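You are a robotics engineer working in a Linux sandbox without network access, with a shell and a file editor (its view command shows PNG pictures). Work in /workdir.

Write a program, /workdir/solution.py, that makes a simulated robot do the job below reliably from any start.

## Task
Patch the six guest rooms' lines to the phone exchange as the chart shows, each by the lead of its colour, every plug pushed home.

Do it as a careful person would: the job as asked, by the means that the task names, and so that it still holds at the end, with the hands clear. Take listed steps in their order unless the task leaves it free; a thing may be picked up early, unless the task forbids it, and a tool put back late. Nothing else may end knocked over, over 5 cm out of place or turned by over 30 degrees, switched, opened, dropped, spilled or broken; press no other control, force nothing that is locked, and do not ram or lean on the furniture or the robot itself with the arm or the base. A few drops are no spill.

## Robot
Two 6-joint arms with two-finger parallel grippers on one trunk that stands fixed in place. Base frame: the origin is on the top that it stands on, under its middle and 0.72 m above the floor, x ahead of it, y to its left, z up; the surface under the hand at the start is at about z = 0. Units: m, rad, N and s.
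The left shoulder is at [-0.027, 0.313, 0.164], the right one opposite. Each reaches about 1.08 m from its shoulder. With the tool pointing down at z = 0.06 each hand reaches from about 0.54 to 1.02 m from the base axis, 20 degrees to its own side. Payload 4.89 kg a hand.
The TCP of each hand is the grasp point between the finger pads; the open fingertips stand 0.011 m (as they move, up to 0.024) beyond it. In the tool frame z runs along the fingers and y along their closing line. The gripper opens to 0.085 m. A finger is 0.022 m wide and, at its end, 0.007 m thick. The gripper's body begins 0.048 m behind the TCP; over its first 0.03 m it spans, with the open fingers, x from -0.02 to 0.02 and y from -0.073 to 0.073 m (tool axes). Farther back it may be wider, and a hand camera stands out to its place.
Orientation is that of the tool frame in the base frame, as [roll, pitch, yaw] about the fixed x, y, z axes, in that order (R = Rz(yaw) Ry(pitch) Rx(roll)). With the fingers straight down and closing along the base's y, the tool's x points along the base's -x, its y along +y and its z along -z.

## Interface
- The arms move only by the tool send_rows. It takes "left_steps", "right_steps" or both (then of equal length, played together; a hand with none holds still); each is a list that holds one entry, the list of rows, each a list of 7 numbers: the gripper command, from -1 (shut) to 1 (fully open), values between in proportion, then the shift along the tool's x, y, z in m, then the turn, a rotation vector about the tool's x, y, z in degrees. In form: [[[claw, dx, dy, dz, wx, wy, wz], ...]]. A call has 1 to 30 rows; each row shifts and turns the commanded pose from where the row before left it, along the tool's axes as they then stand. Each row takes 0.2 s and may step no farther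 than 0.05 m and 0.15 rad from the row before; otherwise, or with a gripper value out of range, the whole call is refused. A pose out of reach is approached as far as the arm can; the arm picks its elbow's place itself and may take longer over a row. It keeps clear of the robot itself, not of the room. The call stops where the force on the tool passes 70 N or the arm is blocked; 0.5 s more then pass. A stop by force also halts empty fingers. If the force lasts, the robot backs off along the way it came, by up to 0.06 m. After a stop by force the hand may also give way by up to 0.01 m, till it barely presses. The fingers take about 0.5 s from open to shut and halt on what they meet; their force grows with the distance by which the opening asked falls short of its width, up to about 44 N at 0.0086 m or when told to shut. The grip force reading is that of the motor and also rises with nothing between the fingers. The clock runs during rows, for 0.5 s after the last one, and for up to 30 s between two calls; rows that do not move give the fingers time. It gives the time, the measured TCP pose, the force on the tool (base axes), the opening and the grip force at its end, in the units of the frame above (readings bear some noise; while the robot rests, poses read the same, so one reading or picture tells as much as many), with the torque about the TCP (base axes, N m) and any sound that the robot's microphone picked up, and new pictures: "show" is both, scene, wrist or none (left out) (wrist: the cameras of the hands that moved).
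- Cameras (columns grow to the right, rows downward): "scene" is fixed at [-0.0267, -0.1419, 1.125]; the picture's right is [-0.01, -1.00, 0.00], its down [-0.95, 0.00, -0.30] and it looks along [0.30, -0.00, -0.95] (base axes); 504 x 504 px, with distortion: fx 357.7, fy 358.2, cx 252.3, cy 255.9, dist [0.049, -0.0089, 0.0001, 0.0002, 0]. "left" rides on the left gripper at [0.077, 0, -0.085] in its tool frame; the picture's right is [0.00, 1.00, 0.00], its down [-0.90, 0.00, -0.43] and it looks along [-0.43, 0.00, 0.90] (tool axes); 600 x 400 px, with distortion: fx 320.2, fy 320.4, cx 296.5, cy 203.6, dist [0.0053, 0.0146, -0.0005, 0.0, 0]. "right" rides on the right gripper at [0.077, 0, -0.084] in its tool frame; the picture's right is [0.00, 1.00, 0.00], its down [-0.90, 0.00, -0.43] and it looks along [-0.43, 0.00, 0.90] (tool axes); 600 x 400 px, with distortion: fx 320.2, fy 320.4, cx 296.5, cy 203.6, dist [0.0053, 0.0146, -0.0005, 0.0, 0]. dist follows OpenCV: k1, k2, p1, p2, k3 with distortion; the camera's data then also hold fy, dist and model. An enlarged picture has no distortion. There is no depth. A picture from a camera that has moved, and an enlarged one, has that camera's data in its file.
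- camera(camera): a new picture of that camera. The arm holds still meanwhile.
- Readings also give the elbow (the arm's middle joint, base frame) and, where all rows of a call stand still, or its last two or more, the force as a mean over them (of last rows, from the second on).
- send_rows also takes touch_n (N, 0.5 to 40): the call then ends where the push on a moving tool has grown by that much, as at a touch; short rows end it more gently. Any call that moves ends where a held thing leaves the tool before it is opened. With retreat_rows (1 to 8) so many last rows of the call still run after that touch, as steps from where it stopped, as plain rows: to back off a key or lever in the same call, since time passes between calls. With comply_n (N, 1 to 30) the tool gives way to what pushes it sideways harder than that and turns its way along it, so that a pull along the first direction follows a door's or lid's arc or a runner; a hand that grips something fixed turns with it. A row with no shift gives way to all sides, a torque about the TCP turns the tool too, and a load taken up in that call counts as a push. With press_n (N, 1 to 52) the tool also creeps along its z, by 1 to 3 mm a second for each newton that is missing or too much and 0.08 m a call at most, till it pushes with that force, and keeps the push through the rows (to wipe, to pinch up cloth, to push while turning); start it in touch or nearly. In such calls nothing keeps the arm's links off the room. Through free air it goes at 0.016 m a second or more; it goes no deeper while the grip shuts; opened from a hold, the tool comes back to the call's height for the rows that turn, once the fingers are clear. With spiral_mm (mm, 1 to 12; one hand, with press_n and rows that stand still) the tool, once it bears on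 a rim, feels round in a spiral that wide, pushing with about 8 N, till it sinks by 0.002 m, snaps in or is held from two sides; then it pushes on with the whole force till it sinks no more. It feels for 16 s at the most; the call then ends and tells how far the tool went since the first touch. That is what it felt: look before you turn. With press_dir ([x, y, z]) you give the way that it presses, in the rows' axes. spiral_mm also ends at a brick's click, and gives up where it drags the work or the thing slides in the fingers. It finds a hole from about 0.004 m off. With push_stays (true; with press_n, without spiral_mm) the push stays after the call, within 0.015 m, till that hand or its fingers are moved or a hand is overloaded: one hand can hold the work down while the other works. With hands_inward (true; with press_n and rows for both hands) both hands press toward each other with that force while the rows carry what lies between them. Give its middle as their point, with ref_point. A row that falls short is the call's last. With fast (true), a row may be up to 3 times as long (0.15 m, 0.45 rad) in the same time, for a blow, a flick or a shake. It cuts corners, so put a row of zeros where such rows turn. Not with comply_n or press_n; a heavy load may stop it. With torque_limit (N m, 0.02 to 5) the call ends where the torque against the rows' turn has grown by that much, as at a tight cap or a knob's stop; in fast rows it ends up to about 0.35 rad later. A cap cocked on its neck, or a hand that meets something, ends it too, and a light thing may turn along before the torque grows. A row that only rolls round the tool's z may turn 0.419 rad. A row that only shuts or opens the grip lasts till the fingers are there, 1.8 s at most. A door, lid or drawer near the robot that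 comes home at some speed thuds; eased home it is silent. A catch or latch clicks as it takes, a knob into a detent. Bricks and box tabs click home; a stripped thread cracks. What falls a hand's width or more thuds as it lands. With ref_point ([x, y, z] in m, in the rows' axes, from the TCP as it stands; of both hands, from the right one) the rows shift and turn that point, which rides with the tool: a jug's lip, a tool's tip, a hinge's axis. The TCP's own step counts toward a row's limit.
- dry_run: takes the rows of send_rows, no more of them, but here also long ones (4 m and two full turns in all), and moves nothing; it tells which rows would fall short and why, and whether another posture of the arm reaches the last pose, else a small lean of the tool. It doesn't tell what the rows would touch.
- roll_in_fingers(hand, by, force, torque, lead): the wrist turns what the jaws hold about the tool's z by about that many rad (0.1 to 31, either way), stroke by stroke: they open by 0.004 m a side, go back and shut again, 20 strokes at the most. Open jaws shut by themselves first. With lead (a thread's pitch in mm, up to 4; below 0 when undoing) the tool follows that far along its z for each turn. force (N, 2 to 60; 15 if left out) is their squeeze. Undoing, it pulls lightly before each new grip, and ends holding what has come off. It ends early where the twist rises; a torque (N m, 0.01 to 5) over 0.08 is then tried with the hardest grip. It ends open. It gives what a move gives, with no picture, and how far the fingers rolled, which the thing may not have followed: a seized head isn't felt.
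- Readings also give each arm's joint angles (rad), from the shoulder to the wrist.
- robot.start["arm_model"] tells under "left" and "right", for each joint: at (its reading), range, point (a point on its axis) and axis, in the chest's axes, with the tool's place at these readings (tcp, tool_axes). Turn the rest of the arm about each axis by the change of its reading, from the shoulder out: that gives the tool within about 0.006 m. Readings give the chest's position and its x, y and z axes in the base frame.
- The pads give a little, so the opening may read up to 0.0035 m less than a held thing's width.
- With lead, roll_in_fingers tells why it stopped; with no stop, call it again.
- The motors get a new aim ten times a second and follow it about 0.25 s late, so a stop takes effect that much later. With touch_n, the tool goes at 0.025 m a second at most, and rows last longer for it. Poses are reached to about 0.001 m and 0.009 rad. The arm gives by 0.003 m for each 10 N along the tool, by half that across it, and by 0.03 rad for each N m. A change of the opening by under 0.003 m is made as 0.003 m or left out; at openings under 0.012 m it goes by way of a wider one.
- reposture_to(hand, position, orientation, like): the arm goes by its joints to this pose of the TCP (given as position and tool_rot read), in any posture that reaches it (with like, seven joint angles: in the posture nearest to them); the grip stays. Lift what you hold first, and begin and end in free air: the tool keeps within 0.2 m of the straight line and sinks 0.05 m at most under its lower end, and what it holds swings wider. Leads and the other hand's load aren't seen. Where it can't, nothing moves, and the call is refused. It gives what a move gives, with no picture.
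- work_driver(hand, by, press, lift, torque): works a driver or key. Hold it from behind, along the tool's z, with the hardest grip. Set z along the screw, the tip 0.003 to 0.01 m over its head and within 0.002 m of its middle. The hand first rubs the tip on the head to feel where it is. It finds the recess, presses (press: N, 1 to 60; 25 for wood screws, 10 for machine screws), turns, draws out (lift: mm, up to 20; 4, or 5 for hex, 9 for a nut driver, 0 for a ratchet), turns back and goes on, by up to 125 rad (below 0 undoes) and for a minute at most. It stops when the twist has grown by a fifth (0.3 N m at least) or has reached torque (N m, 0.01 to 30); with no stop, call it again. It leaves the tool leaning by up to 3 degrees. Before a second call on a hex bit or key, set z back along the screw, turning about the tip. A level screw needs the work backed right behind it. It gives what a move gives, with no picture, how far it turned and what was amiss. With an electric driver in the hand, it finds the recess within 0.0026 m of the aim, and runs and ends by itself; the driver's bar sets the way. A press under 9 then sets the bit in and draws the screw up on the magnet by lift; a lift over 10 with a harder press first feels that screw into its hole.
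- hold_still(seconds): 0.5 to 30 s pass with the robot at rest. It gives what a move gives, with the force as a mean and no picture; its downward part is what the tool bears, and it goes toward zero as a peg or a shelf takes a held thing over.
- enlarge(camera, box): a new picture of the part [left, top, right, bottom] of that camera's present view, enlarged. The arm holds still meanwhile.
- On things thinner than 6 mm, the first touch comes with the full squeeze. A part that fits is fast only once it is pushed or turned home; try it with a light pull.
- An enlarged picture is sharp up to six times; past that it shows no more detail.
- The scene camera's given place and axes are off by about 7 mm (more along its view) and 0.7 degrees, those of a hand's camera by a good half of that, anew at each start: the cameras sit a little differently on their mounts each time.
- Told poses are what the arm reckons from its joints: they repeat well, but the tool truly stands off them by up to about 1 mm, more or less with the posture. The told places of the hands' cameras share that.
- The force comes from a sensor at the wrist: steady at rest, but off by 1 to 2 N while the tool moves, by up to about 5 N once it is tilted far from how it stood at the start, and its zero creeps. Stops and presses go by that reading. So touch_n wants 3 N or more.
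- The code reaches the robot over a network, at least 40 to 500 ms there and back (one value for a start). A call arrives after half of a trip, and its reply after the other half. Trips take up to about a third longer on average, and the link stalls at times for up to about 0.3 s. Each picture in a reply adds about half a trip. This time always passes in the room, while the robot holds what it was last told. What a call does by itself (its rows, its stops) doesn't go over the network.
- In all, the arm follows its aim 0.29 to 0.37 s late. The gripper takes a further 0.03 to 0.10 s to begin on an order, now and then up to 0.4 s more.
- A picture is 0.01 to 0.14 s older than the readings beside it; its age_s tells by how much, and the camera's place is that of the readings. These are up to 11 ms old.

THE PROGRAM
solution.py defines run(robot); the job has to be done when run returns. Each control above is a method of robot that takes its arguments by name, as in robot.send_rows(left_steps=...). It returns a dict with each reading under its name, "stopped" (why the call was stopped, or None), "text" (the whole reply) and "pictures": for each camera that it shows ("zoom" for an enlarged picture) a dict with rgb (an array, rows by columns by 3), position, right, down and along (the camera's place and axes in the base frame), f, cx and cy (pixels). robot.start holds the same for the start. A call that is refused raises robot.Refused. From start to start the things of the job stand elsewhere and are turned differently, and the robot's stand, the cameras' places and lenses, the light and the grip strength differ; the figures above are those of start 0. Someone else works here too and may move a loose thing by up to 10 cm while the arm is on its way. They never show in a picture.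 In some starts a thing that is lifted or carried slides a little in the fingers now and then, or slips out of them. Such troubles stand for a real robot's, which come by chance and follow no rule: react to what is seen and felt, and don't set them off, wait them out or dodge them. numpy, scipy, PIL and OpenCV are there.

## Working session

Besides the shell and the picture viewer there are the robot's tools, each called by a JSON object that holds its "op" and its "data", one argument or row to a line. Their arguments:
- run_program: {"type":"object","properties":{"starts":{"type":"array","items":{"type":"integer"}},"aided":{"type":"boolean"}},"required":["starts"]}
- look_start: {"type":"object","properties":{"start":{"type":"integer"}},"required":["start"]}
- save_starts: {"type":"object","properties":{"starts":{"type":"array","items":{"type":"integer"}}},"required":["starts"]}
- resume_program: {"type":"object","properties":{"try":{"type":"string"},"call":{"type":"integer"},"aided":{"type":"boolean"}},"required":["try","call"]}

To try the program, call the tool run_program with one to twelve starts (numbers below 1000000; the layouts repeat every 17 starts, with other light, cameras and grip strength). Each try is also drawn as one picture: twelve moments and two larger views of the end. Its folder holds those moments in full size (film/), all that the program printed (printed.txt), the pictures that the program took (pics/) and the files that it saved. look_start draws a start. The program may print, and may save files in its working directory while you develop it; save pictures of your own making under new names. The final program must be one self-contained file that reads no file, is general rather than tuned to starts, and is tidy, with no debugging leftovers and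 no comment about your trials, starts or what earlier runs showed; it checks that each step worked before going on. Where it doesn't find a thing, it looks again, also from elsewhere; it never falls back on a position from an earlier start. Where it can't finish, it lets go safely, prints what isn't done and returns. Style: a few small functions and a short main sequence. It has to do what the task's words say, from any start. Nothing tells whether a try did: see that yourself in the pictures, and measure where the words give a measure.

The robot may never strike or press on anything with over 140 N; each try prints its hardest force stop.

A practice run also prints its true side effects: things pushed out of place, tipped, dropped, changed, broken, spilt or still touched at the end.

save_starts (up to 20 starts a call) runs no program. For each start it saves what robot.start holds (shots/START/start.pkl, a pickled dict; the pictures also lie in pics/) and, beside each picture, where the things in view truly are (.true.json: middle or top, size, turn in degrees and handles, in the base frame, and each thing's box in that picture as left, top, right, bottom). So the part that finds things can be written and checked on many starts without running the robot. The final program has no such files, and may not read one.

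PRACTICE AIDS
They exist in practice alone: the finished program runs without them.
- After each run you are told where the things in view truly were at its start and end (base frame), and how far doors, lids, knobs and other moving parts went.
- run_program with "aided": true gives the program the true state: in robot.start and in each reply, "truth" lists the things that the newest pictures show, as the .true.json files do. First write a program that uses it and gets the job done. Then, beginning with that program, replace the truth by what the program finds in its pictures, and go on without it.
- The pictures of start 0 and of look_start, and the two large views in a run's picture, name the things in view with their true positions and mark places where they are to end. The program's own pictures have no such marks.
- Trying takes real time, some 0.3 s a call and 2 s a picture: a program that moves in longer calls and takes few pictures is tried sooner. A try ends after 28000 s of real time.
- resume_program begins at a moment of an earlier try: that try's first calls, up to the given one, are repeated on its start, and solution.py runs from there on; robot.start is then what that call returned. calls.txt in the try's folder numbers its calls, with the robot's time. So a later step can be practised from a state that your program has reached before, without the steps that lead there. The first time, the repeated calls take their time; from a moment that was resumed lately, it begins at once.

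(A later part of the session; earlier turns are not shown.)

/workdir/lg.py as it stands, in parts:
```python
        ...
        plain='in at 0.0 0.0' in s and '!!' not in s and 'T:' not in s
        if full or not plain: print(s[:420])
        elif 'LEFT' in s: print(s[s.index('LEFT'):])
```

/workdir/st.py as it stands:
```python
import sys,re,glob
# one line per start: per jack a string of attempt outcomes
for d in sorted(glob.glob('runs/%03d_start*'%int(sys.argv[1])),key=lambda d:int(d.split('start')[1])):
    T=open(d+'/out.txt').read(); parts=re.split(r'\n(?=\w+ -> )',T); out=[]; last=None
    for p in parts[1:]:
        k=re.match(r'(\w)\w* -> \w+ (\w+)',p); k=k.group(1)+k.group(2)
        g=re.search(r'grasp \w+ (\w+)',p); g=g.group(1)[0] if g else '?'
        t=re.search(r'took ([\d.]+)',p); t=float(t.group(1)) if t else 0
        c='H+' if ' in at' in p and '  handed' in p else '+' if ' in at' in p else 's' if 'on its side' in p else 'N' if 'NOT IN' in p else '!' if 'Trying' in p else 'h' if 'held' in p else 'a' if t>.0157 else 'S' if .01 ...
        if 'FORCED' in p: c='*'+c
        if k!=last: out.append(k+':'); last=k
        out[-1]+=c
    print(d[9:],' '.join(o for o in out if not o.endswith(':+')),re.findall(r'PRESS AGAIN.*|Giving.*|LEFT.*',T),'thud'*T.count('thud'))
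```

{"op": "run_program", "data": {
  "starts": [323,325,326,328,329,331,334,335,336,337,338,339]
}}

```text
start 323: the program ran to its end; ended at 1782 s after 813 calls; force stops 0; side effects: none; picture: runs/040_start323/film.png
truly, at the start (base frame, m): red patch lead middle [0.367, -0.47, 0.003]; red phone plug middle [0.491, -0.456, 0.007], turned -94.0 degrees; red phone plug middle [0.489, -0.49, 0.007], turned -94.0 degrees; yellow patch lead middle [0.204, 0.278, 0.003]; yellow phone plug middle [0.317, 0.334, 0.007], turned -72.0 degrees; yellow phone plug middle [0.328, 0.301, 0.007], turned -72.0 degrees; green phone plug middle [0.343, -0.423, 0.007], turned -72.0 degrees; green phone plug middle [0.356, -0.455, 0.007], turned -67.0 degrees; blue patch lead middle [0.371, 0.197, 0.003]; blue phone plug middle [0.475, 0.264, 0.007], turned -58.0 degrees; blue phone plug middle [0.493, 0.235, 0.007], turned -58.0 degrees; white patch lead middle [0.22, -0.561, 0.004]; purple patch lead middle [0.186, 0.111, 0.003]; purple phone plug middle [0.307, 0.143, 0.007], turned -83.0 degrees; purple phone plug middle [0.311, 0.109, 0.007], turned -83.0 degrees; patch chart middle [0.569, -0.122, 0.133], turned -87.0 degrees
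truly, at the end (base frame, m): red patch lead middle [0.204, -0.078, 0.024]; red phone plug middle [0.294, -0.213, 0.03], turned -91.0 degrees; red phone plug middle [0.294, 0.057, 0.03], turned -90.0 degrees; yellow patch lead middle [0.222, -0.094, 0.017]; yellow phone plug middle [0.294, -0.177, 0.03], turned 90.0 degrees; yellow phone plug middle [0.294, 0.021, 0.03], turned 91.0 degrees; green patch lead middle [0.234, -0.165, 0.033]; green phone plug middle [0.294, -0.015, 0.03], turned 90.0 degrees; green phone plug middle [0.294, -0.321, 0.03], turned -91.0 degrees; blue patch lead middle [0.198, -0.152, 0.013]; blue phone plug middle [0.294, -0.249, 0.03], turned -91.0 degrees; blue phone plug middle [0.294, -0.051, 0.03], turned -89.0 degrees; white patch lead middle [0.231, -0.215, 0.018]; white phone plug middle [0.294, -0.087, 0.03], turned -90.0 degrees; white phone plug middle [0.294, -0.357, 0.03], turned -91.0 degrees; purple patch lead middle [0.259, -0.233, 0.017]

start 325: the program crashed; ended at 1183 s after 593 calls; force stops 0; side effects: none; picture: runs/040_start325/film.png
truly, at the start (base frame, m): red patch lead middle [0.343, -0.238, 0.003]; red phone plug middle [0.463, -0.274, 0.007], turned -115.0 degrees; red phone plug middle [0.449, -0.305, 0.007], turned -115.0 degrees; yellow patch lead middle [0.399, 0.466, 0.003]; yellow phone plug middle [0.517, 0.489, 0.007], turned -75.0 degrees; yellow phone plug middle [0.526, 0.456, 0.007], turned -75.0 degrees; green patch lead middle [0.363, -0.203, 0.005]; green phone plug middle [0.474, -0.161, 0.007], turned -124.0 degrees; green phone plug middle [0.455, -0.189, 0.007], turned -124.0 degrees; blue patch lead middle [0.33, 0.385, 0.003]; blue phone plug middle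 [0.438, 0.434, 0.007], turned -57.0 degrees; blue phone plug middle [0.456, 0.405, 0.007], turned -57.0 degrees; white patch lead middle [0.235, -0.326, 0.003]; white phone plug middle [0.357, -0.359, 0.007], turned -113.0 degrees; white phone plug middle [0.344, -0.39, 0.007], turned -113.0 degrees; purple patch lead middle [0.258, 0.333, 0.003]
truly, at the end (base frame, m): red patch lead middle [0.343, -0.238, 0.003]; red phone plug middle [0.463, -0.274, 0.007], turned -115.0 degrees; red phone plug middle [0.449, -0.305, 0.007], turned -115.0 degrees; yellow patch lead middle [-0.065, 0.241, -0.067]; yellow phone plug middle [0.095, 0.217, 0.008], turned -10.0 degrees; yellow phone plug middle [-0.095, 0.245, -0.26], turned 173.0 degrees; green patch lead middle [0.363, -0.203, 0.005]; green phone plug middle [0.474, -0.161, 0.007], turned -124.0 degrees; green phone plug middle [0.455, -0.189, 0.007], turned -124.0 degrees; blue patch lead middle [0.198, 0.044, 0.014]; blue phone plug middle [0.294, -0.049, 0.03], turned -90.0 degrees; blue phone plug middle [0.294, 0.148, 0.03], turned -88.0 degrees; white patch lead middle [0.235, -0.326, 0.003]; white phone plug middle [0.357, -0.359, 0.007], turned -113.0 degrees; white phone plug middle [0.344, -0.39, 0.007], turned -113.0 degrees; purple patch lead middle [0.193, -0.006, 0.013]
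Traceback (most recent call last):
  File "solution.py", line 1725, in run
    patch(desk, colour)
    ~~~~~^^^^^^^^^^^^^^
  File "solution.py", line 1647, in patch
    while (empty := [jack for jack in jacks if jack not in desk.seated]) and connect(desk, colour, empty):
                                                                             ~~~~~~~^^^^^^^^^^^^^^^^^^^^^
  File "solution.py", line 1787, in connect
    return _connect(desk, colour, jacks)
  File "solution.py", line 1635, in connect
    lay_down(desk, grasp, jacks, shapes)
    ~~~~~~~~^^^^^^^^^^^^^^^^^^^^^^^^^^^^
  File "solution.py", line 1463, in lay_down
    print('  lay', arm.roll, (desk.local(spot[:3, 3]) * 1e3).round(), round(yaw_of(spot)), 'TIPPED' * tipped)  # DEV
                                                                                           ~~~~~~~~~^~~~~~~~
TypeError: can't multiply sequence by non-int of type 'numpy.bool'

start 326: the program ran to its end; ended at 2778 s after 1432 calls; force stops 0; side effects: none; picture: runs/040_start326/film.png
truly, at the start (base frame, m): red patch lead middle [0.218, -0.208, 0.003]; red phone plug middle [0.344, -0.206, 0.007], turned -97.0 degrees; red phone plug middle [0.34, -0.24, 0.007], turned -97.0 degrees; yellow patch lead middle [0.182, 0.61, 0.003]; yellow phone plug middle [0.306, 0.63, 0.007], turned -89.0 degrees; yellow phone plug middle [0.307, 0.596, 0.007], turned -89.0 degrees; green patch lead middle [0.257, -0.092, 0.003]; green phone plug middle [0.378, -0.126, 0.007], turned -114.0 degrees; green phone plug middle [0.364, -0.158, 0.007], turned -114.0 degrees; blue patch lead middle [0.4, 0.409, 0.003]; blue phone plug middle [0.522, 0.438, 0.007], turned -84.0 degrees; blue phone plug middle [0.526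, 0.405, 0.007], turned -84.0 degrees; white patch lead middle [0.372, -0.269, 0.003]; white phone plug middle [0.497, -0.254, 0.007], turned -91.0 degrees; white phone plug middle [0.496, -0.288, 0.007], turned -91.0 degrees; purple patch lead middle [0.258, 0.524, 0.003]
truly, at the end (base frame, m): red patch lead middle [0.194, 0.215, 0.015]; red phone plug middle [0.295, 0.357, 0.03], turned -90.0 degrees; red phone plug middle [0.294, 0.087, 0.03], turned -91.0 degrees; yellow patch lead middle [0.194, 0.219, 0.017]; yellow phone plug middle [0.294, 0.123, 0.03], turned -90.0 degrees; yellow phone plug middle [0.295, 0.321, 0.03], turned -89.0 degrees; green patch lead middle [0.211, 0.133, 0.026]; green phone plug middle [0.294, 0.285, 0.029], turned 90.0 degrees; green phone plug middle [0.294, -0.021, 0.03], turned 90.0 degrees; blue patch lead middle [0.189, 0.168, 0.015]; blue phone plug middle [0.294, 0.051, 0.03], turned 90.0 degrees; blue phone plug middle [0.295, 0.249, 0.03], turned -89.0 degrees; white patch lead middle [0.227, 0.083, 0.025]; white phone plug middle [0.294, -0.057, 0.03], turned 88.0 degrees; white phone plug middle [0.294, 0.213, 0.03], turned 90.0 degrees; purple patch lead middle [0.191, 0.094, 0.011]

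start 328: the program ran to its end; ended at 2433 s after 1198 calls; force stops 0; side effects: none; picture: runs/040_start328/film.png
truly, at the start (base frame, m): red patch lead middle [0.365, -0.203, 0.007]; red phone plug middle [0.489, -0.202, 0.007], turned -96.0 degrees; red phone plug middle [0.485, -0.236, 0.007], turned -96.0 degrees; yellow patch lead middle [0.411, 0.509, 0.009]; yellow phone plug middle [0.532, 0.474, 0.007], turned -115.0 degrees; yellow phone plug middle [0.518, 0.443, 0.007], turned -115.0 degrees; green patch lead middle [0.241, -0.17, 0.003]; blue patch lead middle [0.293, 0.475, 0.004]; blue phone plug middle [0.403, 0.538, 0.007], turned -68.0 degrees; blue phone plug middle [0.415, 0.505, 0.007], turned -67.0 degrees; white phone plug middle [0.3, -0.278, 0.007], turned -98.0 degrees; white phone plug middle [0.305, -0.313, 0.007], turned -105.0 degrees; purple patch lead middle [0.392, 0.437, 0.003]; purple phone plug middle [0.5, 0.373, 0.007], turned -129.0 degrees; purple phone plug middle [0.479, 0.346, 0.007], turned -129.0 degrees; patch chart middle [0.545, 0.058, 0.133], turned -92.0 degrees
truly, at the end (base frame, m): red patch lead middle [0.224, 0.218, 0.02]; red phone plug middle [0.294, 0.356, 0.03], turned 92.0 degrees; red phone plug middle [0.294, 0.088, 0.03], turned -93.0 degrees; yellow patch lead middle [0.185, 0.23, 0.011]; yellow phone plug middle [0.294, 0.321, 0.03], turned -89.0 degrees; yellow phone plug middle [0.294, 0.123, 0.03], turned -89.0 degrees; green patch lead middle [0.23, 0.134, 0.025]; green phone plug middle [0.295, 0.285, 0.03], turned -90.0 degrees; green phone plug middle [0.294, -0.021, 0.03], turned -91.0 degrees; blue patch lead middle [0.197, 0.148, 0.014]; blue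 phone plug middle [0.294, 0.249, 0.03], turned 91.0 degrees; blue phone plug middle [0.294, 0.051, 0.03], turned 89.0 degrees; white patch lead middle [0.215, 0.093, 0.032]; white phone plug middle [0.294, -0.057, 0.03], turned -90.0 degrees; white phone plug middle [0.294, 0.213, 0.03], turned 91.0 degrees; purple patch lead middle [0.27, 0.056, 0.017]

start 329: the program ran to its end; ended at 3248 s after 1421 calls; force stops 0; side effects: none; picture: runs/040_start329/film.png
truly, at the start (base frame, m): red patch lead middle [0.388, -0.096, 0.033]; red phone plug middle [0.503, -0.1, 0.007], turned -99.0 degrees; red phone plug middle [0.498, -0.133, 0.007], turned -98.0 degrees; yellow patch lead middle [0.389, 0.487, 0.003]; yellow phone plug middle [0.496, 0.531, 0.007], turned -57.0 degrees; yellow phone plug middle [0.515, 0.503, 0.007], turned -57.0 degrees; green patch lead middle [0.298, -0.194, 0.003]; green phone plug middle [0.413, -0.142, 0.007], turned -73.0 degrees; green phone plug middle [0.423, -0.175, 0.007], turned -73.0 degrees; blue patch lead middle [0.296, 0.534, 0.003]; blue phone plug middle [0.418, 0.564, 0.007], turned -84.0 degrees; blue phone plug middle [0.421, 0.53, 0.007], turned -84.0 degrees; white patch lead middle [0.293, -0.373, 0.003]; white phone plug middle [0.387, -0.29, 0.007], turned -56.0 degrees; white phone plug middle [0.406, -0.318, 0.007], turned -56.0 degrees; purple patch lead middle [0.282, 0.445, 0.003]
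truly, at the end (base frame, m): red patch lead middle [0.217, 0.219, 0.027]; red phone plug middle [0.294, 0.087, 0.03], turned 90.0 degrees; red phone plug middle [0.294, 0.357, 0.03], turned -89.0 degrees; yellow patch lead middle [0.227, 0.178, 0.019]; yellow phone plug middle [0.294, 0.123, 0.03], turned 90.0 degrees; yellow phone plug middle [0.294, 0.321, 0.03], turned -89.0 degrees; green patch lead middle [0.234, 0.119, 0.037]; green phone plug middle [0.294, 0.285, 0.03], turned -90.0 degrees; green phone plug middle [0.293, -0.02, 0.03], turned 87.0 degrees; blue patch lead middle [0.227, 0.135, 0.024]; blue phone plug middle [0.294, 0.051, 0.03], turned 90.0 degrees; blue phone plug middle [0.294, 0.249, 0.03], turned 90.0 degrees; white patch lead middle [0.215, 0.078, 0.023]; white phone plug middle [0.294, -0.057, 0.03], turned -91.0 degrees; white phone plug middle [0.294, 0.213, 0.03], turned -90.0 degrees; purple patch lead middle [0.197, 0.093, 0.017]

start 331: the program ran to its end; ended at 3503 s after 1727 calls; force stops 1, the hardest at 77 N; side effects: none; picture: runs/040_start331/film.png
truly, at the start (base frame, m): red patch lead middle [0.239, -0.545, 0.003]; red phone plug middle [0.356, -0.498, 0.007], turned -76.0 degrees; red phone plug middle [0.364, -0.531, 0.007], turned -76.0 degrees; yellow patch lead middle [0.21, 0.264, 0.003]; yellow phone plug middle [0.319, 0.327, 0.007], turned -68.0 degrees; yellow phone plug middle [0.332, 0.295, 0.007], turned -68.0 degrees; green patch lead middle [0.407, -0.377, 0.003]; green phone plug middle [0.515, -0.327, 0.007], turned -115.0 degrees; green phone plug middle [0.501, -0.357, 0.007], turned -115.0 degrees; blue patch lead middle [0.151, 0.163, 0.004]; blue phone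 plug middle [0.258, 0.237, 0.007], turned -58.0 degrees; blue phone plug middle [0.259, 0.212, 0.007], turned -51.0 degrees; white patch lead middle [0.424, -0.519, 0.005]; white phone plug middle [0.527, -0.449, 0.007], turned -63.0 degrees; white phone plug middle [0.542, -0.48, 0.007], turned -63.0 degrees; purple patch lead middle [0.233, 0.126, 0.003]
truly, at the end (base frame, m): red patch lead middle [0.202, -0.101, 0.016]; red phone plug middle [0.294, -0.213, 0.03], turned -89.0 degrees; red phone plug middle [0.294, 0.057, 0.03], turned -89.0 degrees; yellow patch lead middle [0.204, -0.084, 0.016]; yellow phone plug middle [0.294, -0.177, 0.03], turned -90.0 degrees; yellow phone plug middle [0.294, 0.021, 0.03], turned -89.0 degrees; green patch lead middle [0.247, -0.161, 0.033]; green phone plug middle [0.294, -0.015, 0.03], turned 91.0 degrees; green phone plug middle [0.294, -0.32, 0.03], turned -92.0 degrees; blue patch lead middle [0.212, -0.162, 0.017]; blue phone plug middle [0.294, -0.051, 0.03], turned -90.0 degrees; blue phone plug middle [0.294, -0.249, 0.03], turned -90.0 degrees; white patch lead middle [0.207, -0.206, 0.029]; white phone plug middle [0.294, -0.356, 0.03], turned -92.0 degrees; white phone plug middle [0.294, -0.087, 0.03], turned 91.0 degrees; purple patch lead middle [0.189, -0.201, 0.01]

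start 334: the program ran to its end; ended at 1644 s after 1244 calls; force stops 0; side effects: none; picture: runs/040_start334/film.png
truly, at the start (base frame, m): red patch lead middle [0.253, -0.238, 0.003]; red phone plug middle [0.374, -0.211, 0.007], turned -81.0 degrees; red phone plug middle [0.379, -0.245, 0.007], turned -81.0 degrees; yellow patch lead middle [0.281, 0.539, 0.003]; yellow phone plug middle [0.403, 0.569, 0.007], turned -84.0 degrees; yellow phone plug middle [0.407, 0.535, 0.007], turned -84.0 degrees; green patch lead middle [0.042, -0.121, 0.003]; green phone plug middle [0.167, -0.107, 0.007], turned -91.0 degrees; green phone plug middle [0.166, -0.141, 0.007], turned -91.0 degrees; blue patch lead middle [0.311, 0.488, 0.004]; blue phone plug middle [0.438, 0.5, 0.007], turned -88.0 degrees; blue phone plug middle [0.433, 0.466, 0.007], turned -90.0 degrees; white patch lead middle [0.16, -0.286, 0.003]; white phone plug middle [0.284, -0.264, 0.007], turned -87.0 degrees; white phone plug middle [0.285, -0.298, 0.007], turned -87.0 degrees; purple patch lead middle [0.287, 0.425, 0.003]
truly, at the end (base frame, m): red patch lead middle [0.112, 0.222, 0.025]; red phone plug middle [0.194, 0.087, 0.03], turned -91.0 degrees; red phone plug middle [0.195, 0.357, 0.03], turned -90.0 degrees; yellow patch lead middle [0.084, 0.227, 0.011]; yellow phone plug middle [0.195, 0.321, 0.03], turned -90.0 degrees; yellow phone plug middle [0.194, 0.123, 0.03], turned -89.0 degrees; green patch lead middle [0.108, 0.128, 0.019]; green phone plug middle [0.194, -0.021, 0.03], turned -91.0 degrees; green phone plug middle [0.195, 0.285, 0.03], turned -90.0 degrees; blue patch lead middle [0.086, 0.157, 0.009]; blue phone plug middle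 [0.195, 0.249, 0.03], turned -90.0 degrees; blue phone plug middle [0.194, 0.051, 0.03], turned -91.0 degrees; white patch lead middle [0.122, 0.079, 0.03]; white phone plug middle [0.194, -0.057, 0.03], turned 89.0 degrees; white phone plug middle [0.195, 0.213, 0.03], turned 90.0 degrees; purple patch lead middle [0.123, 0.096, 0.026]

start 335: the program ran to its end; ended at 1781 s after 967 calls; force stops 0; side effects: none; picture: runs/040_start335/film.png
truly, at the start (base frame, m): red patch lead middle [0.343, -0.278, 0.003]; red phone plug middle [0.453, -0.213, 0.007], turned -70.0 degrees; red phone plug middle [0.462, -0.247, 0.007], turned -63.0 degrees; yellow patch lead middle [0.433, 0.529, 0.003]; yellow phone plug middle [0.52, 0.494, 0.007], turned -69.0 degrees; yellow phone plug middle [0.532, 0.462, 0.007], turned -69.0 degrees; green patch lead middle [0.373, -0.102, 0.003]; green phone plug middle [0.496, -0.067, 0.007], turned -92.0 degrees; green phone plug middle [0.495, -0.101, 0.007], turned -92.0 degrees; blue patch lead middle [0.171, 0.558, 0.003]; blue phone plug middle [0.296, 0.544, 0.007], turned -104.0 degrees; blue phone plug middle [0.288, 0.511, 0.007], turned -104.0 degrees; white patch lead middle [0.257, -0.322, 0.004]; white phone plug middle [0.374, -0.276, 0.007], turned -77.0 degrees; white phone plug middle [0.381, -0.301, 0.007], turned -73.0 degrees; purple patch lead middle [0.328, 0.483, 0.003]
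truly, at the end (base frame, m): red patch lead middle [0.211, 0.238, 0.033]; red phone plug middle [0.294, 0.357, 0.03], turned 90.0 degrees; red phone plug middle [0.294, 0.087, 0.03], turned 89.0 degrees; yellow patch lead middle [0.247, 0.223, 0.012]; yellow phone plug middle [0.295, 0.321, 0.03], turned -89.0 degrees; yellow phone plug middle [0.294, 0.123, 0.03], turned 90.0 degrees; green patch lead middle [0.232, 0.13, 0.024]; green phone plug middle [0.295, 0.285, 0.03], turned -90.0 degrees; green phone plug middle [0.294, -0.021, 0.03], turned -91.0 degrees; blue patch lead middle [0.196, 0.148, 0.013]; blue phone plug middle [0.294, 0.051, 0.03], turned -90.0 degrees; blue phone plug middle [0.294, 0.249, 0.03], turned -89.0 degrees; white patch lead middle [0.209, 0.078, 0.019]; white phone plug middle [0.294, -0.057, 0.03], turned -91.0 degrees; white phone plug middle [0.294, 0.212, 0.03], turned -89.0 degrees; purple patch lead middle [0.193, 0.099, 0.014]

start 336: the program ran to its end; ended at 2177 s after 870 calls; force stops 0; side effects: none; picture: runs/040_start336/film.png
truly, at the start (base frame, m): red patch lead middle [0.353, -0.294, 0.008]; red phone plug middle [0.47, -0.256, 0.007], turned -80.0 degrees; red phone plug middle [0.476, -0.29, 0.007], turned -80.0 degrees; yellow phone plug middle [0.373, 0.488, 0.007], turned -105.0 degrees; yellow phone plug middle [0.364, 0.455, 0.007], turned -105.0 degrees; green patch lead middle [0.252, -0.291, 0.003]; green phone plug middle [0.377, -0.281, 0.007], turned -93.0 degrees; green phone plug middle [0.375, -0.315, 0.007], turned -93.0 degrees; blue patch lead middle [0.389, 0.316, 0.003]; blue phone plug middle [0.515, 0.319, 0.007], turned -96.0 degrees; blue phone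 plug middle [0.511, 0.285, 0.007], turned -96.0 degrees; white patch lead middle [0.34, -0.356, 0.003]; white phone plug middle [0.464, -0.337, 0.007], turned -89.0 degrees; white phone plug middle [0.465, -0.371, 0.007], turned -89.0 degrees; purple patch lead middle [0.218, 0.281, 0.003]; purple phone plug middle [0.339, 0.314, 0.007], turned -83.0 degrees
truly, at the end (base frame, m): red patch lead middle [0.219, 0.063, 0.028]; red phone plug middle [0.294, 0.207, 0.03], turned 91.0 degrees; red phone plug middle [0.294, -0.062, 0.03], turned 88.0 degrees; yellow patch lead middle [0.22, 0.052, 0.028]; yellow phone plug middle [0.294, -0.027, 0.03], turned 89.0 degrees; yellow phone plug middle [0.294, 0.171, 0.03], turned 91.0 degrees; green patch lead middle [0.217, -0.015, 0.035]; green phone plug middle [0.294, 0.135, 0.03], turned -90.0 degrees; green phone plug middle [0.294, -0.171, 0.03], turned -92.0 degrees; blue patch lead middle [0.194, 0.0, 0.015]; blue phone plug middle [0.294, -0.099, 0.03], turned -91.0 degrees; blue phone plug middle [0.294, 0.099, 0.03], turned -89.0 degrees; white patch lead middle [0.228, -0.069, 0.027]; white phone plug middle [0.294, -0.207, 0.03], turned -91.0 degrees; white phone plug middle [0.294, 0.063, 0.03], turned -90.0 degrees; purple patch lead middle [0.197, -0.052, 0.012]

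start 337: the program ran to its end; ended at 4042 s after 2195 calls; force stops 0; side effects: none; picture: runs/040_start337/film.png
truly, at the start (base frame, m): red patch lead middle [0.35, -0.543, 0.003]; red phone plug middle [0.472, -0.521, 0.007], turned -83.0 degrees; red phone plug middle [0.476, -0.555, 0.007], turned -83.0 degrees; yellow patch lead middle [0.25, 0.28, 0.003]; yellow phone plug middle [0.374, 0.303, 0.007], turned -87.0 degrees; yellow phone plug middle [0.376, 0.269, 0.007], turned -87.0 degrees; green patch lead middle [0.357, -0.424, 0.003]; green phone plug middle [0.483, -0.421, 0.007], turned -96.0 degrees; green phone plug middle [0.479, -0.455, 0.007], turned -96.0 degrees; blue patch lead middle [0.354, 0.248, 0.003]; blue phone plug middle [0.475, 0.268, 0.007], turned -124.0 degrees; blue phone plug middle [0.456, 0.24, 0.007], turned -124.0 degrees; white patch lead middle [0.152, -0.654, 0.003]; white phone plug middle [0.258, -0.586, 0.007], turned -65.0 degrees; white phone plug middle [0.273, -0.617, 0.007], turned -65.0 degrees; purple patch lead middle [0.297, 0.146, 0.003]
truly, at the end (base frame, m): red patch lead middle [0.196, -0.087, 0.024]; red phone plug middle [0.294, -0.212, 0.03], turned 88.0 degrees; red phone plug middle [0.294, 0.057, 0.03], turned -89.0 degrees; yellow patch lead middle [0.187, -0.09, 0.02]; yellow phone plug middle [0.294, 0.02, 0.03], turned -88.0 degrees; yellow phone plug middle [0.294, -0.177, 0.03], turned -90.0 degrees; green patch lead middle [0.269, -0.148, 0.03]; green phone plug middle [0.294, -0.015, 0.03], turned 90.0 degrees; green phone plug middle [0.294, -0.32, 0.03], turned -92.0 degrees; blue patch lead middle [0.201, -0.157, 0.024]; blue phone plug middle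 [0.294, -0.249, 0.03], turned -91.0 degrees; blue phone plug middle [0.294, -0.051, 0.03], turned -89.0 degrees; white patch lead middle [0.24, -0.189, 0.03]; white phone plug middle [0.294, -0.356, 0.03], turned -92.0 degrees; white phone plug middle [0.294, -0.087, 0.03], turned 90.0 degrees; purple patch lead middle [0.21, -0.188, 0.028]

start 338: the program ran to its end; ended at 3277 s after 1428 calls; force stops 0; side effects: none; picture: runs/040_start338/film.png
truly, at the start (base frame, m): red patch lead middle [0.393, -0.266, 0.003]; red phone plug middle [0.508, -0.317, 0.007], turned -122.0 degrees; red phone plug middle [0.49, -0.346, 0.007], turned -122.0 degrees; yellow patch lead middle [0.256, 0.571, 0.003]; yellow phone plug middle [0.376, 0.534, 0.007], turned -115.0 degrees; yellow phone plug middle [0.362, 0.504, 0.007], turned -115.0 degrees; green patch lead middle [0.232, -0.163, 0.003]; green phone plug middle [0.339, -0.228, 0.007], turned -129.0 degrees; green phone plug middle [0.318, -0.255, 0.007], turned -129.0 degrees; blue patch lead middle [0.334, 0.366, 0.003]; blue phone plug middle [0.44, 0.435, 0.007], turned -65.0 degrees; blue phone plug middle [0.454, 0.404, 0.007], turned -65.0 degrees; white patch lead middle [0.24, -0.372, 0.003]; white phone plug middle [0.361, -0.407, 0.007], turned -114.0 degrees; white phone plug middle [0.347, -0.438, 0.007], turned -114.0 degrees; purple patch lead middle [0.325, 0.3, 0.003]
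truly, at the end (base frame, m): red patch lead middle [0.199, 0.127, 0.018]; red phone plug middle [0.294, 0.257, 0.03], turned 90.0 degrees; red phone plug middle [0.294, -0.013, 0.03], turned 89.0 degrees; yellow patch lead middle [0.199, 0.121, 0.014]; yellow phone plug middle [0.294, 0.023, 0.03], turned -90.0 degrees; yellow phone plug middle [0.294, 0.221, 0.03], turned -89.0 degrees; green patch lead middle [0.236, 0.027, 0.033]; green phone plug middle [0.294, 0.185, 0.03], turned -90.0 degrees; green phone plug middle [0.294, -0.121, 0.03], turned -91.0 degrees; blue patch lead middle [0.181, 0.05, 0.011]; blue phone plug middle [0.294, 0.149, 0.03], turned -90.0 degrees; blue phone plug middle [0.294, -0.049, 0.03], turned -91.0 degrees; white patch lead middle [0.196, -0.017, 0.028]; white phone plug middle [0.294, 0.113, 0.029], turned 90.0 degrees; white phone plug middle [0.294, -0.157, 0.03], turned -91.0 degrees; purple patch lead middle [0.19, -0.007, 0.012]

start 339: the program ran to its end; ended at 2576 s after 1278 calls; force stops 0; side effects: none; picture: runs/040_start339/film.png
truly, at the start (base frame, m): red patch lead middle [0.3, -0.237, 0.003]; red phone plug middle [0.421, -0.205, 0.007], turned -83.0 degrees; red phone plug middle [0.425, -0.239, 0.007], turned -83.0 degrees; yellow patch lead middle [0.168, 0.59, 0.003]; yellow phone plug middle [0.29, 0.622, 0.007], turned -83.0 degrees; yellow phone plug middle [0.294, 0.588, 0.007], turned -83.0 degrees; green patch lead middle [0.292, -0.127, 0.003]; green phone plug middle [0.417, -0.109, 0.007], turned -89.0 degrees; green phone plug middle [0.417, -0.143, 0.007], turned -89.0 degrees; blue patch lead middle [0.276, 0.491, 0.003]; blue phone plug middle [0.396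, 0.528, 0.007], turned -81.0 degrees; blue phone plug middle [0.402, 0.494, 0.007], turned -81.0 degrees; white patch lead middle [0.215, -0.313, 0.003]; white phone plug middle [0.341, -0.313, 0.007], turned -97.0 degrees; white phone plug middle [0.337, -0.346, 0.007], turned -97.0 degrees; purple patch lead middle [0.428, 0.242, 0.029]
truly, at the end (base frame, m): red patch lead middle [0.194, 0.218, 0.028]; red phone plug middle [0.295, 0.357, 0.03], turned 90.0 degrees; red phone plug middle [0.294, 0.087, 0.03], turned 88.0 degrees; yellow patch lead middle [0.199, 0.228, 0.016]; yellow phone plug middle [0.294, 0.123, 0.03], turned -90.0 degrees; yellow phone plug middle [0.294, 0.321, 0.03], turned -89.0 degrees; green patch lead middle [0.227, 0.132, 0.025]; green phone plug middle [0.295, 0.285, 0.03], turned -89.0 degrees; green phone plug middle [0.294, -0.021, 0.03], turned -90.0 degrees; blue patch lead middle [0.227, 0.14, 0.018]; blue phone plug middle [0.294, 0.051, 0.03], turned -90.0 degrees; blue phone plug middle [0.295, 0.249, 0.03], turned -91.0 degrees; white patch lead middle [0.192, 0.078, 0.028]; white phone plug middle [0.294, 0.213, 0.03], turned -90.0 degrees; white phone plug middle [0.294, -0.057, 0.03], turned -91.0 degrees; purple patch lead middle [0.214, 0.134, 0.019]
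```

```bash
cd /workdir; python3 st.py 40; grep -c "^  handed" runs/040*/out.txt | tr '\n' ' '; grep -h "^  over" runs/040*/out.txt | awk '{print $2}' | sort | uniq -c
```

```text
start323 pD:*PsH+ bC:*PR!+ y112:*P+ rB:*P+ wF:*Ph+ w115:*H+ g113:*S+ ['LEFT [] 813 1782.2'] 
start325 pD:*P+ bC:*P+ y112:*PhhhhhsP [] 
start326 p116:*Ps+ pD:*!R+ yA:*P+ bC:*Ps!!CsH+ gE:*PssH+ g113:!!C!C!!!!CC!!!!C rB:*P+ r111:C+ wF:*P+ w115:*!+ ['PRESS AGAIN exchange E 0.01039969583973115', 'LEFT [] 1432 2778.2'] 
start328 p116:*PC+ y112:*PC+ yA:R+ b114:*P+ bC:*!!CR+ r111:*+ w115:*PC!!!C!C!CssH+ gE:*+ ['PRESS AGAIN exchange F 0.010327757928219595', 'LEFT [] 1198 2433.1'] 
start329 pD:*H+ yA:*PsasH+ b114:*PCsH+ bC:P+ rB:*PsH+ r111:S+ gE:*P+ g113:*!!!!!!!!!!!!!!!s w115:*P+ g113:!C+ ['LEFT [] 1421 3247.9'] 
start331 p116:*P+ b114:*PsD+ bC:*P+ yA:*P+ g113:*Ps!!!!CsCs!!!!!! wF:*Ph+ w115:NsNRsH+ rB:*Ch+ r111:R+ g113:*!C!!!H+ yA:*!C!s+ ['LEFT [] 1727 3502.6'] thudthudthud
start334 p116:*PsasH+ pD:!sH+ b114:*P++ y112:*P+*+ g113:*P+ r111:*P+ wF:*PR+ ['LEFT [] 1244 1643.7'] 
start335 y112:*+ yA:*PR+ p116:CsP+ pD:*Ps+ bC:*PR+ gE:*+ wF:*!+ rB:*PssH+ r111:*CCC+ ['LEFT [] 967 1781.1'] thudthudthudthudthudthud
start336 pD:*PR+ y112:*P+ b114:*P+ bC:C+ rB:*P+ r111:*CCS+ w115:*P+ g113:*PRsH+ ['LEFT [] 870 2176.6'] 
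start337 pD:*PR+ y112:*PssH+ yA:!RsS+ b114:*P+ gE:*+ g113:*!!!!!CCC!NsSsSCC rB:P+ r111:*PsS+ w115:*P!!!!!!!!!!!!!!! g113:*PSCsH+ w115:!sSsC+ ['LEFT [] 2195 4042.2'] 
start338 p116:*P+ pD:C+ b114:*PssH+ bC:*C!!!!CC+ yA:*P+ g113:*P+ wF:*PssH+ w115:C!C!!CC!!CCsh!Cs rB:*PsH+ w115:*H+ ['PRESS AGAIN room 114 0.010632373741856205', 'PRESS AGAIN exchange F 0.009912999885529617', 'LEFT [] 1428 3277.1'] 
start339 p116:*P+ b114:*PsSsH+ bC:*H+ yA:*PsPsSsSsSsSsP+ g113:*P+ rB:*PssH+ r111:!!!!!CCsSsS+ wF:*P!+ ['LEFT [] 1278 2575.9'] thudthudthud
runs/040_start323/out.txt:4 runs/040_start325/out.txt:2 runs/040_start326/out.txt:6 runs/040_start328/out.txt:4 runs/040_start329/out.txt:7 runs/040_start331/out.txt:6 runs/040_start334/out.txt:4 runs/040_start335/out.txt:5 runs/040_start336/out.txt:5 runs/040_start337/out.txt:6 runs/040_start338/out.txt:8 runs/040_start339/out.txt:6       1 0.0
     21 0.0139
     10 0.014
     17 0.0141
      1 0.0143
      7 0.0144
      1 0.0145
      3 0.0147
      1 0.0148
      2 0.0149
      1 0.015
      7 0.0151
      7 0.0152
      4 0.0153
      1 0.0156
```

```bash
cd /workdir && python3 lg.py 40_325 | cut -c1-330; python3 lg.py 40_331 | cut -c1-330; grep -h -B1 -A1 "thud" runs/040*/out.txt | cut -c1-200 | head -50
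```

```text
== runs/040_start325
purple>D@248 | FORCED | right pin 0.89 [-37 279 7] [51 0 0] 0.026000000000000002 | took 0.0115 37.0 | over 0.0141 [-0.6 -0.4 2.2] | NOT HANDED | lay 0.7 0 [-91 278 7] 71
blue>C@335 | FORCED | left pin 0.86 [154 397 7] [34 0 0] 0.026000000000000002 | took 0.012 36.0 | over 0.0141 [0.1 0.1 -0.5] | handed | hoist 0.51 [-26 -24 216]
yellow>112@392 | FORCED | left pin 0.87 [249 416 7] [17 0 0] 0.018000000000000002 | took 0.0115 36.4 | over 0.0141 [-0.2 0.4 -0.3] | handed | hoist 0.34 [-34 171 330]
yellow>112@421 | left direct 0.94 [-31 178 7] [-9 0 0] 0.026000000000000002 | took 0.0147 36.7 | held -0.20 x -1.2 z 0.4 pitch -11.9 gap 0.0147 | lay 2.8 0 [-105 47 7] -79 TIPPED
yellow>112@455 | left direct 0.72 [-108 49 7] [-86 0 0] 0.026000000000000002 | took 0.0151 36.7 | held -0.09 x -1.9 z 2.3 pitch -12.8 gap 0.0147 | lay 3.4 0 [-300 91 7] -166 TIPPED
yellow>112@475 | left direct 0.85 [-296 90 7] [-154 0 0] 0.026000000000000002 | took 0.0147 36.8 | held -0.49 x -1.0 z 3.0 pitch -12.3 gap 0.0151 | lay 0.2 0 [-332 125 7] -174 TIPPED
yellow>112@496 | left direct 0.91 [-328 124 7] [-165 0 0] 0.026000000000000002 | took 0.0151 36.9 | held -0.06 x -1.8 z 2.5 pitch -12.7 gap 0.0151 | lay 0.2 0 [-388 107 7] -165 TIPPED
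yellow>112@517 | left direct 0.92 [-385 108 7] [-165 0 0] 0.026000000000000002 | took 0.0151 36.6 | held -0.85 x -2.0 z 5.5 pitch 0.2 gap 0.0151 | lay 0.2 0 [-413 149 7] 175 TIPPED
yellow>112@538 | right direct 0.81 [-232 214 7] [-4 15 0] 0.026000000000000002 | took 0.0141 36.7 | T: the plug lies on its side.
yellow>112@563 | right pin 0.79 [-194 212 7] [-4 0 0] 0.026000000000000002 | took 0.008 36.4 | !! 585 touch | NOT HANDED | Not done: no plug is home in 111 | Not done: no plug is home in 112 | Not done: no plug is home in 113 | Not done: no plug is home in 115 | Not done: no plug is home in A | Not done: no plug is home in B | N
== runs/040_start331
purple>116@241 | FORCED | left pin 0.83 [79 276 7] [6 0 0] 0.018000000000000002 | took 0.0116 40.1 | over 0.0139 [-1.2 -0.9 -0.5] | NOT HANDED | lay 1.8 0 [130 282 7] 6
blue>114@316 | FORCED | left pin 0.89 [-25 399 7] [32 0 0] 0.018000000000000002 | took 0.0116 40.9 | over 0.0139 [-0.1 0.4 0.1] | handed | hoist 0.32 [-34 99 330]
blue>114@344 | left direct 0.87 [-33 100 7] [6 0 0] 0.026000000000000002 | took 0.0139 40.3 | T: the plug lies on its side.
blue>114@358 | left direct 0.86 [-99 181 7] [68 7 0] 0.026000000000000002 | took 0.0145 40.3 | lay 0.2 0 [-135 217 7] 88 TIPPED | !! 372 touch 
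blue>C@403 | FORCED | left pin 0.85 [-121 246 7] [79 0 0] 0.026000000000000002 | took 0.0116 40.7 | over 0.0139 [0.1 0.9 -0.2] | handed | hoist 0.38 [-27 -28 223]
yellow>A@479 | FORCED | right pin 0.88 [-65 435 7] [58 0 0] 0.026000000000000002 | took 0.0116 41.1 | over 0.0139 [-3.3 0.8 0.1] | NOT HANDED | lay 0.2 0 [-33 398 7] 38
green>113@565 | FORCED | right pin 0.88 [164 -271 7] [-41 0 0] 0.026000000000000002 | took 0.0116 40.8 | draw -0.16 0.36 0.15 | over 0.0139 [-3.8 -1.1 0.5] | handed | hoist 0.43 [-29 58 256]
green>113@596 | right direct 0.63 [-32 134 7] [-11 0 0] 0.02 | took 0.0139 41.0 | T: the plug lies on its side.
green>113@615 | left cord 0.68 [-63 130 3] [-13 0 0] 0.018000000000000002 | !! 626 touch | T: something is in the way of the fingers.
green>113@627 | left cord 0.00 [-73 119 3] [-82 0 0] 0.018000000000000002 | !! 642 touch | T: something is in the way of the fingers.
green>113@643 | left cord 0.00 [-72 71 3] [84 0 0] 0.018000000000000002 | took 0.0033 40.6 | !! 654 touch | !! 657 touch | T: the lead did not come up in the fingers.
green>113@661 | right cord 0.00 [-77 59 3] [94 0 0] 0.018000000000000002 | took 0.0033 41.0 | !! 677 touch | !! 680 touch | T: the lead did not come up in the fingers.
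green>113@684 | left cord 0.59 [-67 130 6] [-17 12 0] 0.018000000000000002 | !! 701 touch | took 0.0069 40.3 | lay 2.2 0 [-135 3 7] -87
green>113@708 | left direct 0.73 [-136 11 7] [-73 0 0] 0.026000000000000002 | took 0.0205 41.1 | T: the plug lies on its side.
green>113@720 | left cord 0.48 [-154 -91 3] [-17 0 0] 0.018000000000000002 | took 0.0079 40.6 | lay 0.3 0 [-115 -164 7] -37
green>113@776 | right direct 0.62 [-175 -16 7] [-24 0 0] 0.026000000000000002 | took 0.0205 41.0 | T: the plug lies on its side.
green>113@797 | right pin 0.64 [-147 -28 7] [-24 0 0] 0.026000000000000002 | took 0.0079 40.5 | !! 817 the held thing left the tool; the commanded pose is now the measured one'] | !! 818 the held thing left the tool; the commanded pose is now the measured one'] | over 0.0 [-3.4 0.5 -0.6] | NOT HANDED | T: the lead caught or slip
green>113@829 | T: no hand fits around the lead.
green>113@864 | T: no hand fits around the lead.
green>113@900 | T: no hand fits around the lead.
green>113@939 | T: no hand fits around the lead.
green>113@979 | T: no hand fits around the lead.
white>F@1024 | FORCED | right pin 0.80 [245 -288 7] [26 0 0] 0.018000000000000002 | took 0.0116 40.5 | NOT HANDED | lay 2.1 0 [142 -292 7] 46
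white>F@1052 | right direct 0.90 [132 -291 7] [19 7 -0] 0.026000000000000002 | took 0.0152 41.1 | held 0.16 x -0.7 z 2.5 pitch 14.3 gap 0.0149 | lay 2.3 0 [156 -282 7] 19 TIPPED
white>115@1098 | right direct 0.92 [133 -370 7] [4 0 0] 0.026000000000000002 | took 0.0152 40.9 | held 0.11 x -1.4 z 0.7 pitch 1.4 gap 0.0149 | !! 1130 the force on the tool passed its limit at 77 N | NOT IN | lay 2.6 0 [256 -362 7] 4 TIPPED
white>115@1150 | right direct 0.90 [217 -333 7] [-36 0 0] 0.026000000000000002 | took 0.0139 40.3 | T: the plug lies on its side.
white>115@1162 | right pin 0.78 [233 -346 7] [-36 0 0] 0.026000000000000002 | took 0.0079 40.7 | over 0.0149 [-2.4 1 -0.6] | handed | held 0.03 x -2.0 z 0.5 pitch 1.4 gap 0.0149 | NOT IN | hoist 0.45 [-27 -15 245] | !! 1217 touch 
white>115@1219 | right relay 0.71 [-31 65 7] [21 -12 -0] 0.02 | took 0.0152 39.8 | lay 2.4 0 [-135 128 7] 71
white>115@1243 | left direct 0.87 [-140 98 7] [58 0 0] 0.026000000000000002 | took 0.0139 40.6 | T: the plug lies on its side.
white>115@1257 | left pin 0.80 [-120 125 7] [54 0 0] 0.026000000000000002 | took 0.0079 40.6 | over 0.0152 [-0.6 0.4 0.4] | handed | held -0.13 x -1.4 z -1.3 pitch -0.4 gap 0.0149 | !! 1286 touch | in at 0.0 0.0
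red>B@1293 | FORCED | right cord 0.00 [2 -406 3] [36 0 0] 0.018000000000000002 | took 0.0033 40.9 | lay 0.5 0 [135 -415 7] 6
red>B@1309 | right direct 0.94 [71 -322 7] [41 0 0] 0.026000000000000002 | took 0.0152 40.6 | held -0.06 x 0.8 z -0.9 pitch -16.6 gap 0.0149 | lay 1.2 0 [42 -293 7] 61 TIPPED | !! 1328 touch 
red>111@1353 | right relay 0.89 [-24 -260 8] [-47 25 0] 0.02 | took 0.0152 41.1 | lay 0.3 0 [-6 -322 7] -57
green>113@1435 | FORCED | T: no hand fits around the lead.
green>113@1476 | left cord 0.49 [-69 -11 3] [-80 0 0] 0.018000000000000002 | took 0.0033 40.9 | !! 1516 touch | !! 1519 heard: pop | lay 0.6 0 [-151 -133 7] -110
green>113@1525 | !! 1527 heard: thud | right direct 0.71 [-107 9 7] [-45 0 0] 0.02 | !! 1536 touch | T: something is in the way of the fingers.
green>113@1537 | left direct 0.64 [-97 -0 7] [-62 0 0] 0.026000000000000002 | !! 1548 touch | T: something is in the way of the fingers.
green>113@1549 | right direct 0.63 [-97 -3 7] [-75 0 0] 0.026000000000000002 | !! 1563 touch | T: something is in the way of the fingers.
yellow>A@1607 | FORCED | right cord 0.69 [-88 -60 3] [-99 0 0] 0.018000000000000002 | !! 1616 touch | T: something is in the way of the fingers.
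yellow>A@1617 | right cord 0.60 [-83 -49 3] [-98 0 0] 0.018000000000000002 | !! 1626 touch | took 0.002 40.8 | lay 0.9 -20 [-146 -127 7] -118
yellow>A@1641 | left direct 0.67 [-89 -127 7] [-28 0 0] 0.026000000000000002 | took 0.0155 41.3 | !! 1654 touch | !! 1657 touch | T: the lead did not come up in the fingers.
yellow>A@1661 | left direct 0.70 [-82 -125 7] [-28 7 0] 0.026000000000000002 | took 0.0195 40.7 | T: the plug lies on its side.
LEFT [] 1727 3502.6
green -> room 113  call 1525 t 3095.3
   !! 1527 heard: thud
  grasp right direct score 0.71 [-107.    9.    7.] [-45.   0.   0.] 0.02 
--
  held 0.22 x -1.2 z -0.5 pitch -0.4 gap 0.0149 
    push -3.0 -> -3.5 [ 0.7 -0.5 -0.4] heard: snapheard: popheard: thud
    push 6.0 -> 5.3 [-2.3 -1.1 -1. ] heard: snapheard: popheard: thud
    push 20.0 -> 13.2 [-19.8  -0.4   3.3] heard: snap
--
yellow -> exchange A  call 293 t 277.0
   !! 295 heard: thud
  grasp left relay score 0.63 [-27. -33.   7.] [-21. -12.   0.] 0.02 
--
  held 0.36 x -0.6 z 4.8 pitch 17.0 gap 0.0151 
    push -3.0 -> -3.3 [-0.7 -0.2 -0.9] heard: thud
    push 6.0 -> 5.2 [-2.8 -0.4 -2.3] heard: thud
    push 20.0 -> 14.7 [-15.2   0.6  -2.6] heard: snap
--
   !! 658 ['stopped in row 22 (right hand): the held thing left the tool; the commanded pose is now the measured one']
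   !! 658 heard: thud
Trying the white lead again: the lead caught or slipped on the way.
--
  held 0.50 x -4.8 z 0.0 pitch 0.3 gap 0.0151 
    push -3.0 -> -3.7 [ 0.  -0.4  0.7] heard: snapheard: thud
    push 6.0 -> 4.1 [-5.   1.3 -0.6] heard: snapheard: thud
    push 20.0 -> 12.3 [-23.6   1.3   5.6] heard: snap
--
red -> room 111  call 1076 t 2102.4
   !! 1078 heard: thud
  grasp right direct score 0.69 [-104. -153.    7.] [10.  0.  0.] 0.026000000000000002 
--
  held 0.35 x -1.2 z -0.4 pitch 0.4 gap 0.0149 
    push -3.0 -> -3.6 [-0.5  0.3  1.4] heard: snapheard: thud
    push 6.0 -> 4.8 [-3.9  0.3  0.7] heard: snapheard: thud
    push 20.0 -> 13.4 [-17.6  -1.7   2.3] heard: snap
```

```bash
cd /workdir && sed -i "s/print(s\[:420\])/print(re.sub(r'0000000000+\\\\d','',s)[:420])/" lg.py; grep -A22 "white -> room 115  call 1098" runs/040_start331/out.txt | cut -c1-120 | head -14; python3 lg.py 40_339 | grep -v FORCED | cut -c1-250; python3 lg.py 40_335 | grep "left the tool" | cut -c1-300; python3 lg.py 40_334 | cut -c1-250
```

```text
white -> room 115  call 1098 t 2140.3
  grasp right direct score 0.92 [ 133. -370.    7.] [4. 0. 0.] 0.026000000000000002 
  took 0.0152 40.9

  held 0.11 x -1.4 z 0.7 pitch 1.4 gap 0.0149 
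    push -3.0 -> -3.7 [0.1 1.4 0.7] heard: snap
    push 6.0 -> -1.2 [-21.1   3.4  -0.5] heard: snap
    push -3.0 -> -3.4 [-0.6  1.1  0.2] heard: snap
    push -3.0 -> -3.3 [-0.5  1.1  0.3] heard: snap
    push 6.0 -> -1.0 [-19.7   4.8  -1. ] heard: snap
    push -3.0 -> -3.2 [-0.1  1.2  0.4] heard: snap
    push -3.0 -> -3.3 [ 0.8  0.7 -0.2] heard: snap
    push 6.0 -> -0.9 [-20.3   5.   -0.5] heard: snap
    push -3.0 -> -3.0 [0.  0.7 0.1] heard: snap
== runs/040_start339
blue>114@352 | left direct 0.81 [-33 99 7] [-17 0 10] 0.02 | took 0.0139 42.9 | T: the plug lies on its side.
blue>114@366 | left direct 0.82 [-37 101 8] [-16 7 10] 0.02 | took 0.0144 42.6 | lay 1.6 0 [-94 -29 7] -77 TIPPED
blue>114@382 | right direct 0.86 [-97 -20 7] [-88 0 0] 0.026 | took 0.0139 42.5 | T: the plug lies on its side.
yellow>A@521 | left direct 0.80 [31 431 7] [28 0 0] 0.026 | took 0.0192 42.7 | T: the plug lies on its side.
yellow>A@533 | left pin 0.82 [57 447 7] [30 0 0] 0.026 | took 0.012 43.2 | lay 0.2 0 [67 399 7] 10
yellow>A@549 | left direct 0.79 [64 399 7] [9 0 0] 0.026 | took 0.0192 43.1 | T: the plug lies on its side.
yellow>A@561 | left pin 0.78 [94 406 7] [11 0 0] 0.026 | took 0.0139 42.5 | lay 0.2 0 [88 357 7] -9
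yellow>A@577 | left direct 0.75 [85 358 7] [-6 0 0] 0.026 | took 0.0196 43.1 | T: the plug lies on its side.
yellow>A@589 | left pin 0.73 [115 358 7] [-4 0 0] 0.026 | took 0.0139 42.7 | lay 0.2 0 [97 312 7] -24
yellow>A@605 | left direct 0.75 [94 313 7] [-23 0 0] 0.026 | took 0.0199 43.0 | T: the plug lies on its side.
yellow>A@617 | left pin 0.73 [123 302 7] [-22 0 0] 0.026 | took 0.0139 43.1 | lay 0.2 0 [152 290 7] -22
yellow>A@633 | left direct 0.76 [149 291 7] [-17 0 0] 0.026 | took 0.0196 43.2 | T: the plug lies on its side.
yellow>A@645 | left pin 0.76 [179 285 7] [-15 0 0] 0.026 | took 0.0139 42.5 | lay 0.2 0 [176 334 7] 5
yellow>A@661 | left direct 0.78 [172 335 7] [-2 0 0] 0.026 | took 0.0196 42.6 | T: the plug lies on its side.
yellow>A@673 | left pin 0.75 [202 337 7] [0 0 0] 0.026 | took 0.012 43.1 | lay 0.5 0 [187 383 7] 20
red>B@823 | right direct 0.89 [-30 -62 7] [-6 0 0] 0.02 | took 0.0139 42.4 | T: the plug lies on its side.
red>B@837 | right direct 0.91 [-107 -188 7] [-64 0 0] 0.026 | took 0.0139 43.0 | T: the plug lies on its side.
red>111@884 | T: no hand fits around the lead.
red>111@892 | right cord 0.00 [-191 -44 3] [3 0 0] 0.018 | took 0.0019 42.3 | !! 909 touch | !! 912 touch | T: the lead did not come up in the fingers.
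red>111@916 | left cord 0.00 [-133 -65 3] [21 0 0] 0.018 | !! 957 touch | T: something is in the way of the fingers.
red>111@958 | T: the plug is no longer there.
red>111@966 | T: the plug is no longer there.
red>111@985 | left cord 0.00 [-191 -84 3] [0 0 0] 0.018 | took 0.0019 43.3 | hoist 0.12 [-159 -81 135]
red>111@1030 | right cord 0.00 [-131 -79 3] [18 0 0] 0.018 | !! 1069 touch | took 0.0019 42.8 | lay 1.0 0 [-108 97 7] 68
red>111@1076 | !! 1078 heard: thud | right direct 0.69 [-104 -153 7] [10 0 0] 0.026 | took 0.0204 42.5 | T: the plug lies on its side.
red>111@1095 | left pin 0.69 [-74 -148 7] [11 0 0] 0.026 | took 0.0139 42.8 | lay 0.6 0 [-100 -195 7] -9
red>111@1115 | right direct 0.71 [-102 -195 7] [-8 0 0] 0.026 | took 0.0199 42.6 | T: the plug lies on its side.
red>111@1129 | left pin 0.73 [-72 -199 7] [-8 0 0] 0.026 | took 0.0139 42.8 | lay 0.3 0 [-104 -265 7] -38
white>F@1200 | right direct 0.88 [13 -363 7] [66 0 0] 0.026 | took 0.0151 43.3 | !! 1213 the held thing left the tool; the commanded pose is now the measured one'] | T: the lead caught or slipped on the way.
LEFT [] 1278 2575.9
white>F@645 | FORCED | right pin 0.71 [94 -420 10] [13 38 -0] 0.018 | took 0.0116 23.1 | !! 658 the held thing left the tool; the commanded pose is now the measured one'] | !! 658 heard: thud | T: the lead caught or slipped on the way.
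== runs/040_start334
purple>116@324 | FORCED | left pin 0.89 [225 231 7] [-11 0 0] 0.018 | took 0.0116 31.7 | over 0.0143 [-2.1 1.6 0.4] | handed | hoist 0.35 [-34 27 330]
purple>116@353 | left direct 0.60 [-55 25 7] [-9 0 0] 0.02 | took 0.0197 28.5 | T: the plug lies on its side.
purple>116@373 | left direct 0.69 [-58 25 7] [-5 7 -0] 0.026 | took 0.0197 31.5 | lay 1.9 0 [-101 -51 7] -45 TIPPED
purple>116@389 | right direct 0.74 [-105 -33 7] [-30 0 0] 0.026 | took 0.0139 31.4 | T: the plug lies on its side.
purple>D@440 | right relay 0.82 [-37 68 8] [84 -12 -10] 0.02 | took 0.0139 31.6 | T: no free spot is in reach.
purple>D@654 | right direct 0.86 [-51 53 7] [90 0 0] 0.026 | took 0.0139 32.2 | T: the plug lies on its side.
blue>114@720 | FORCED | left pin 0.84 [252 318 7] [0 12 0] 0.018 | took 0.0116 31.5 | lay 2.1 0 [262 291 7] -10
yellow>112@843 | FORCED | left pin 0.87 [225 388 7] [6 0 0] 0.018 | took 0.0116 31.9 | lay 0.6 0 [215 340 7] -14
green>113@949 | FORCED | left pin 0.89 [3 -301 7] [-17 0 0] 0.026 | took 0.0119 31.9 | lay 0.3 0 [33 -311 7] -17
red>111@1035 | FORCED | left pin 0.78 [-17 -365 8] [-54 25 0] 0.026 | took 0.0116 31.1 | lay 0.2 0 [12 -325 7] -34
white>F@1128 | FORCED | right pin 0.81 [104 -413 7] [2 0 0] 0.018 | took 0.0116 31.1 | over 0.0139 [1.1 0.9 1.4] | handed | hoist 0.24 [-33 -206 315]
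white>F@1159 | right relay 0.85 [-25 -208 7] [30 -12 0] 0.026 | took 0.0153 31.5 | lay 0.7 0 [13 -313 7] -20
LEFT [] 1244 1643.7
```

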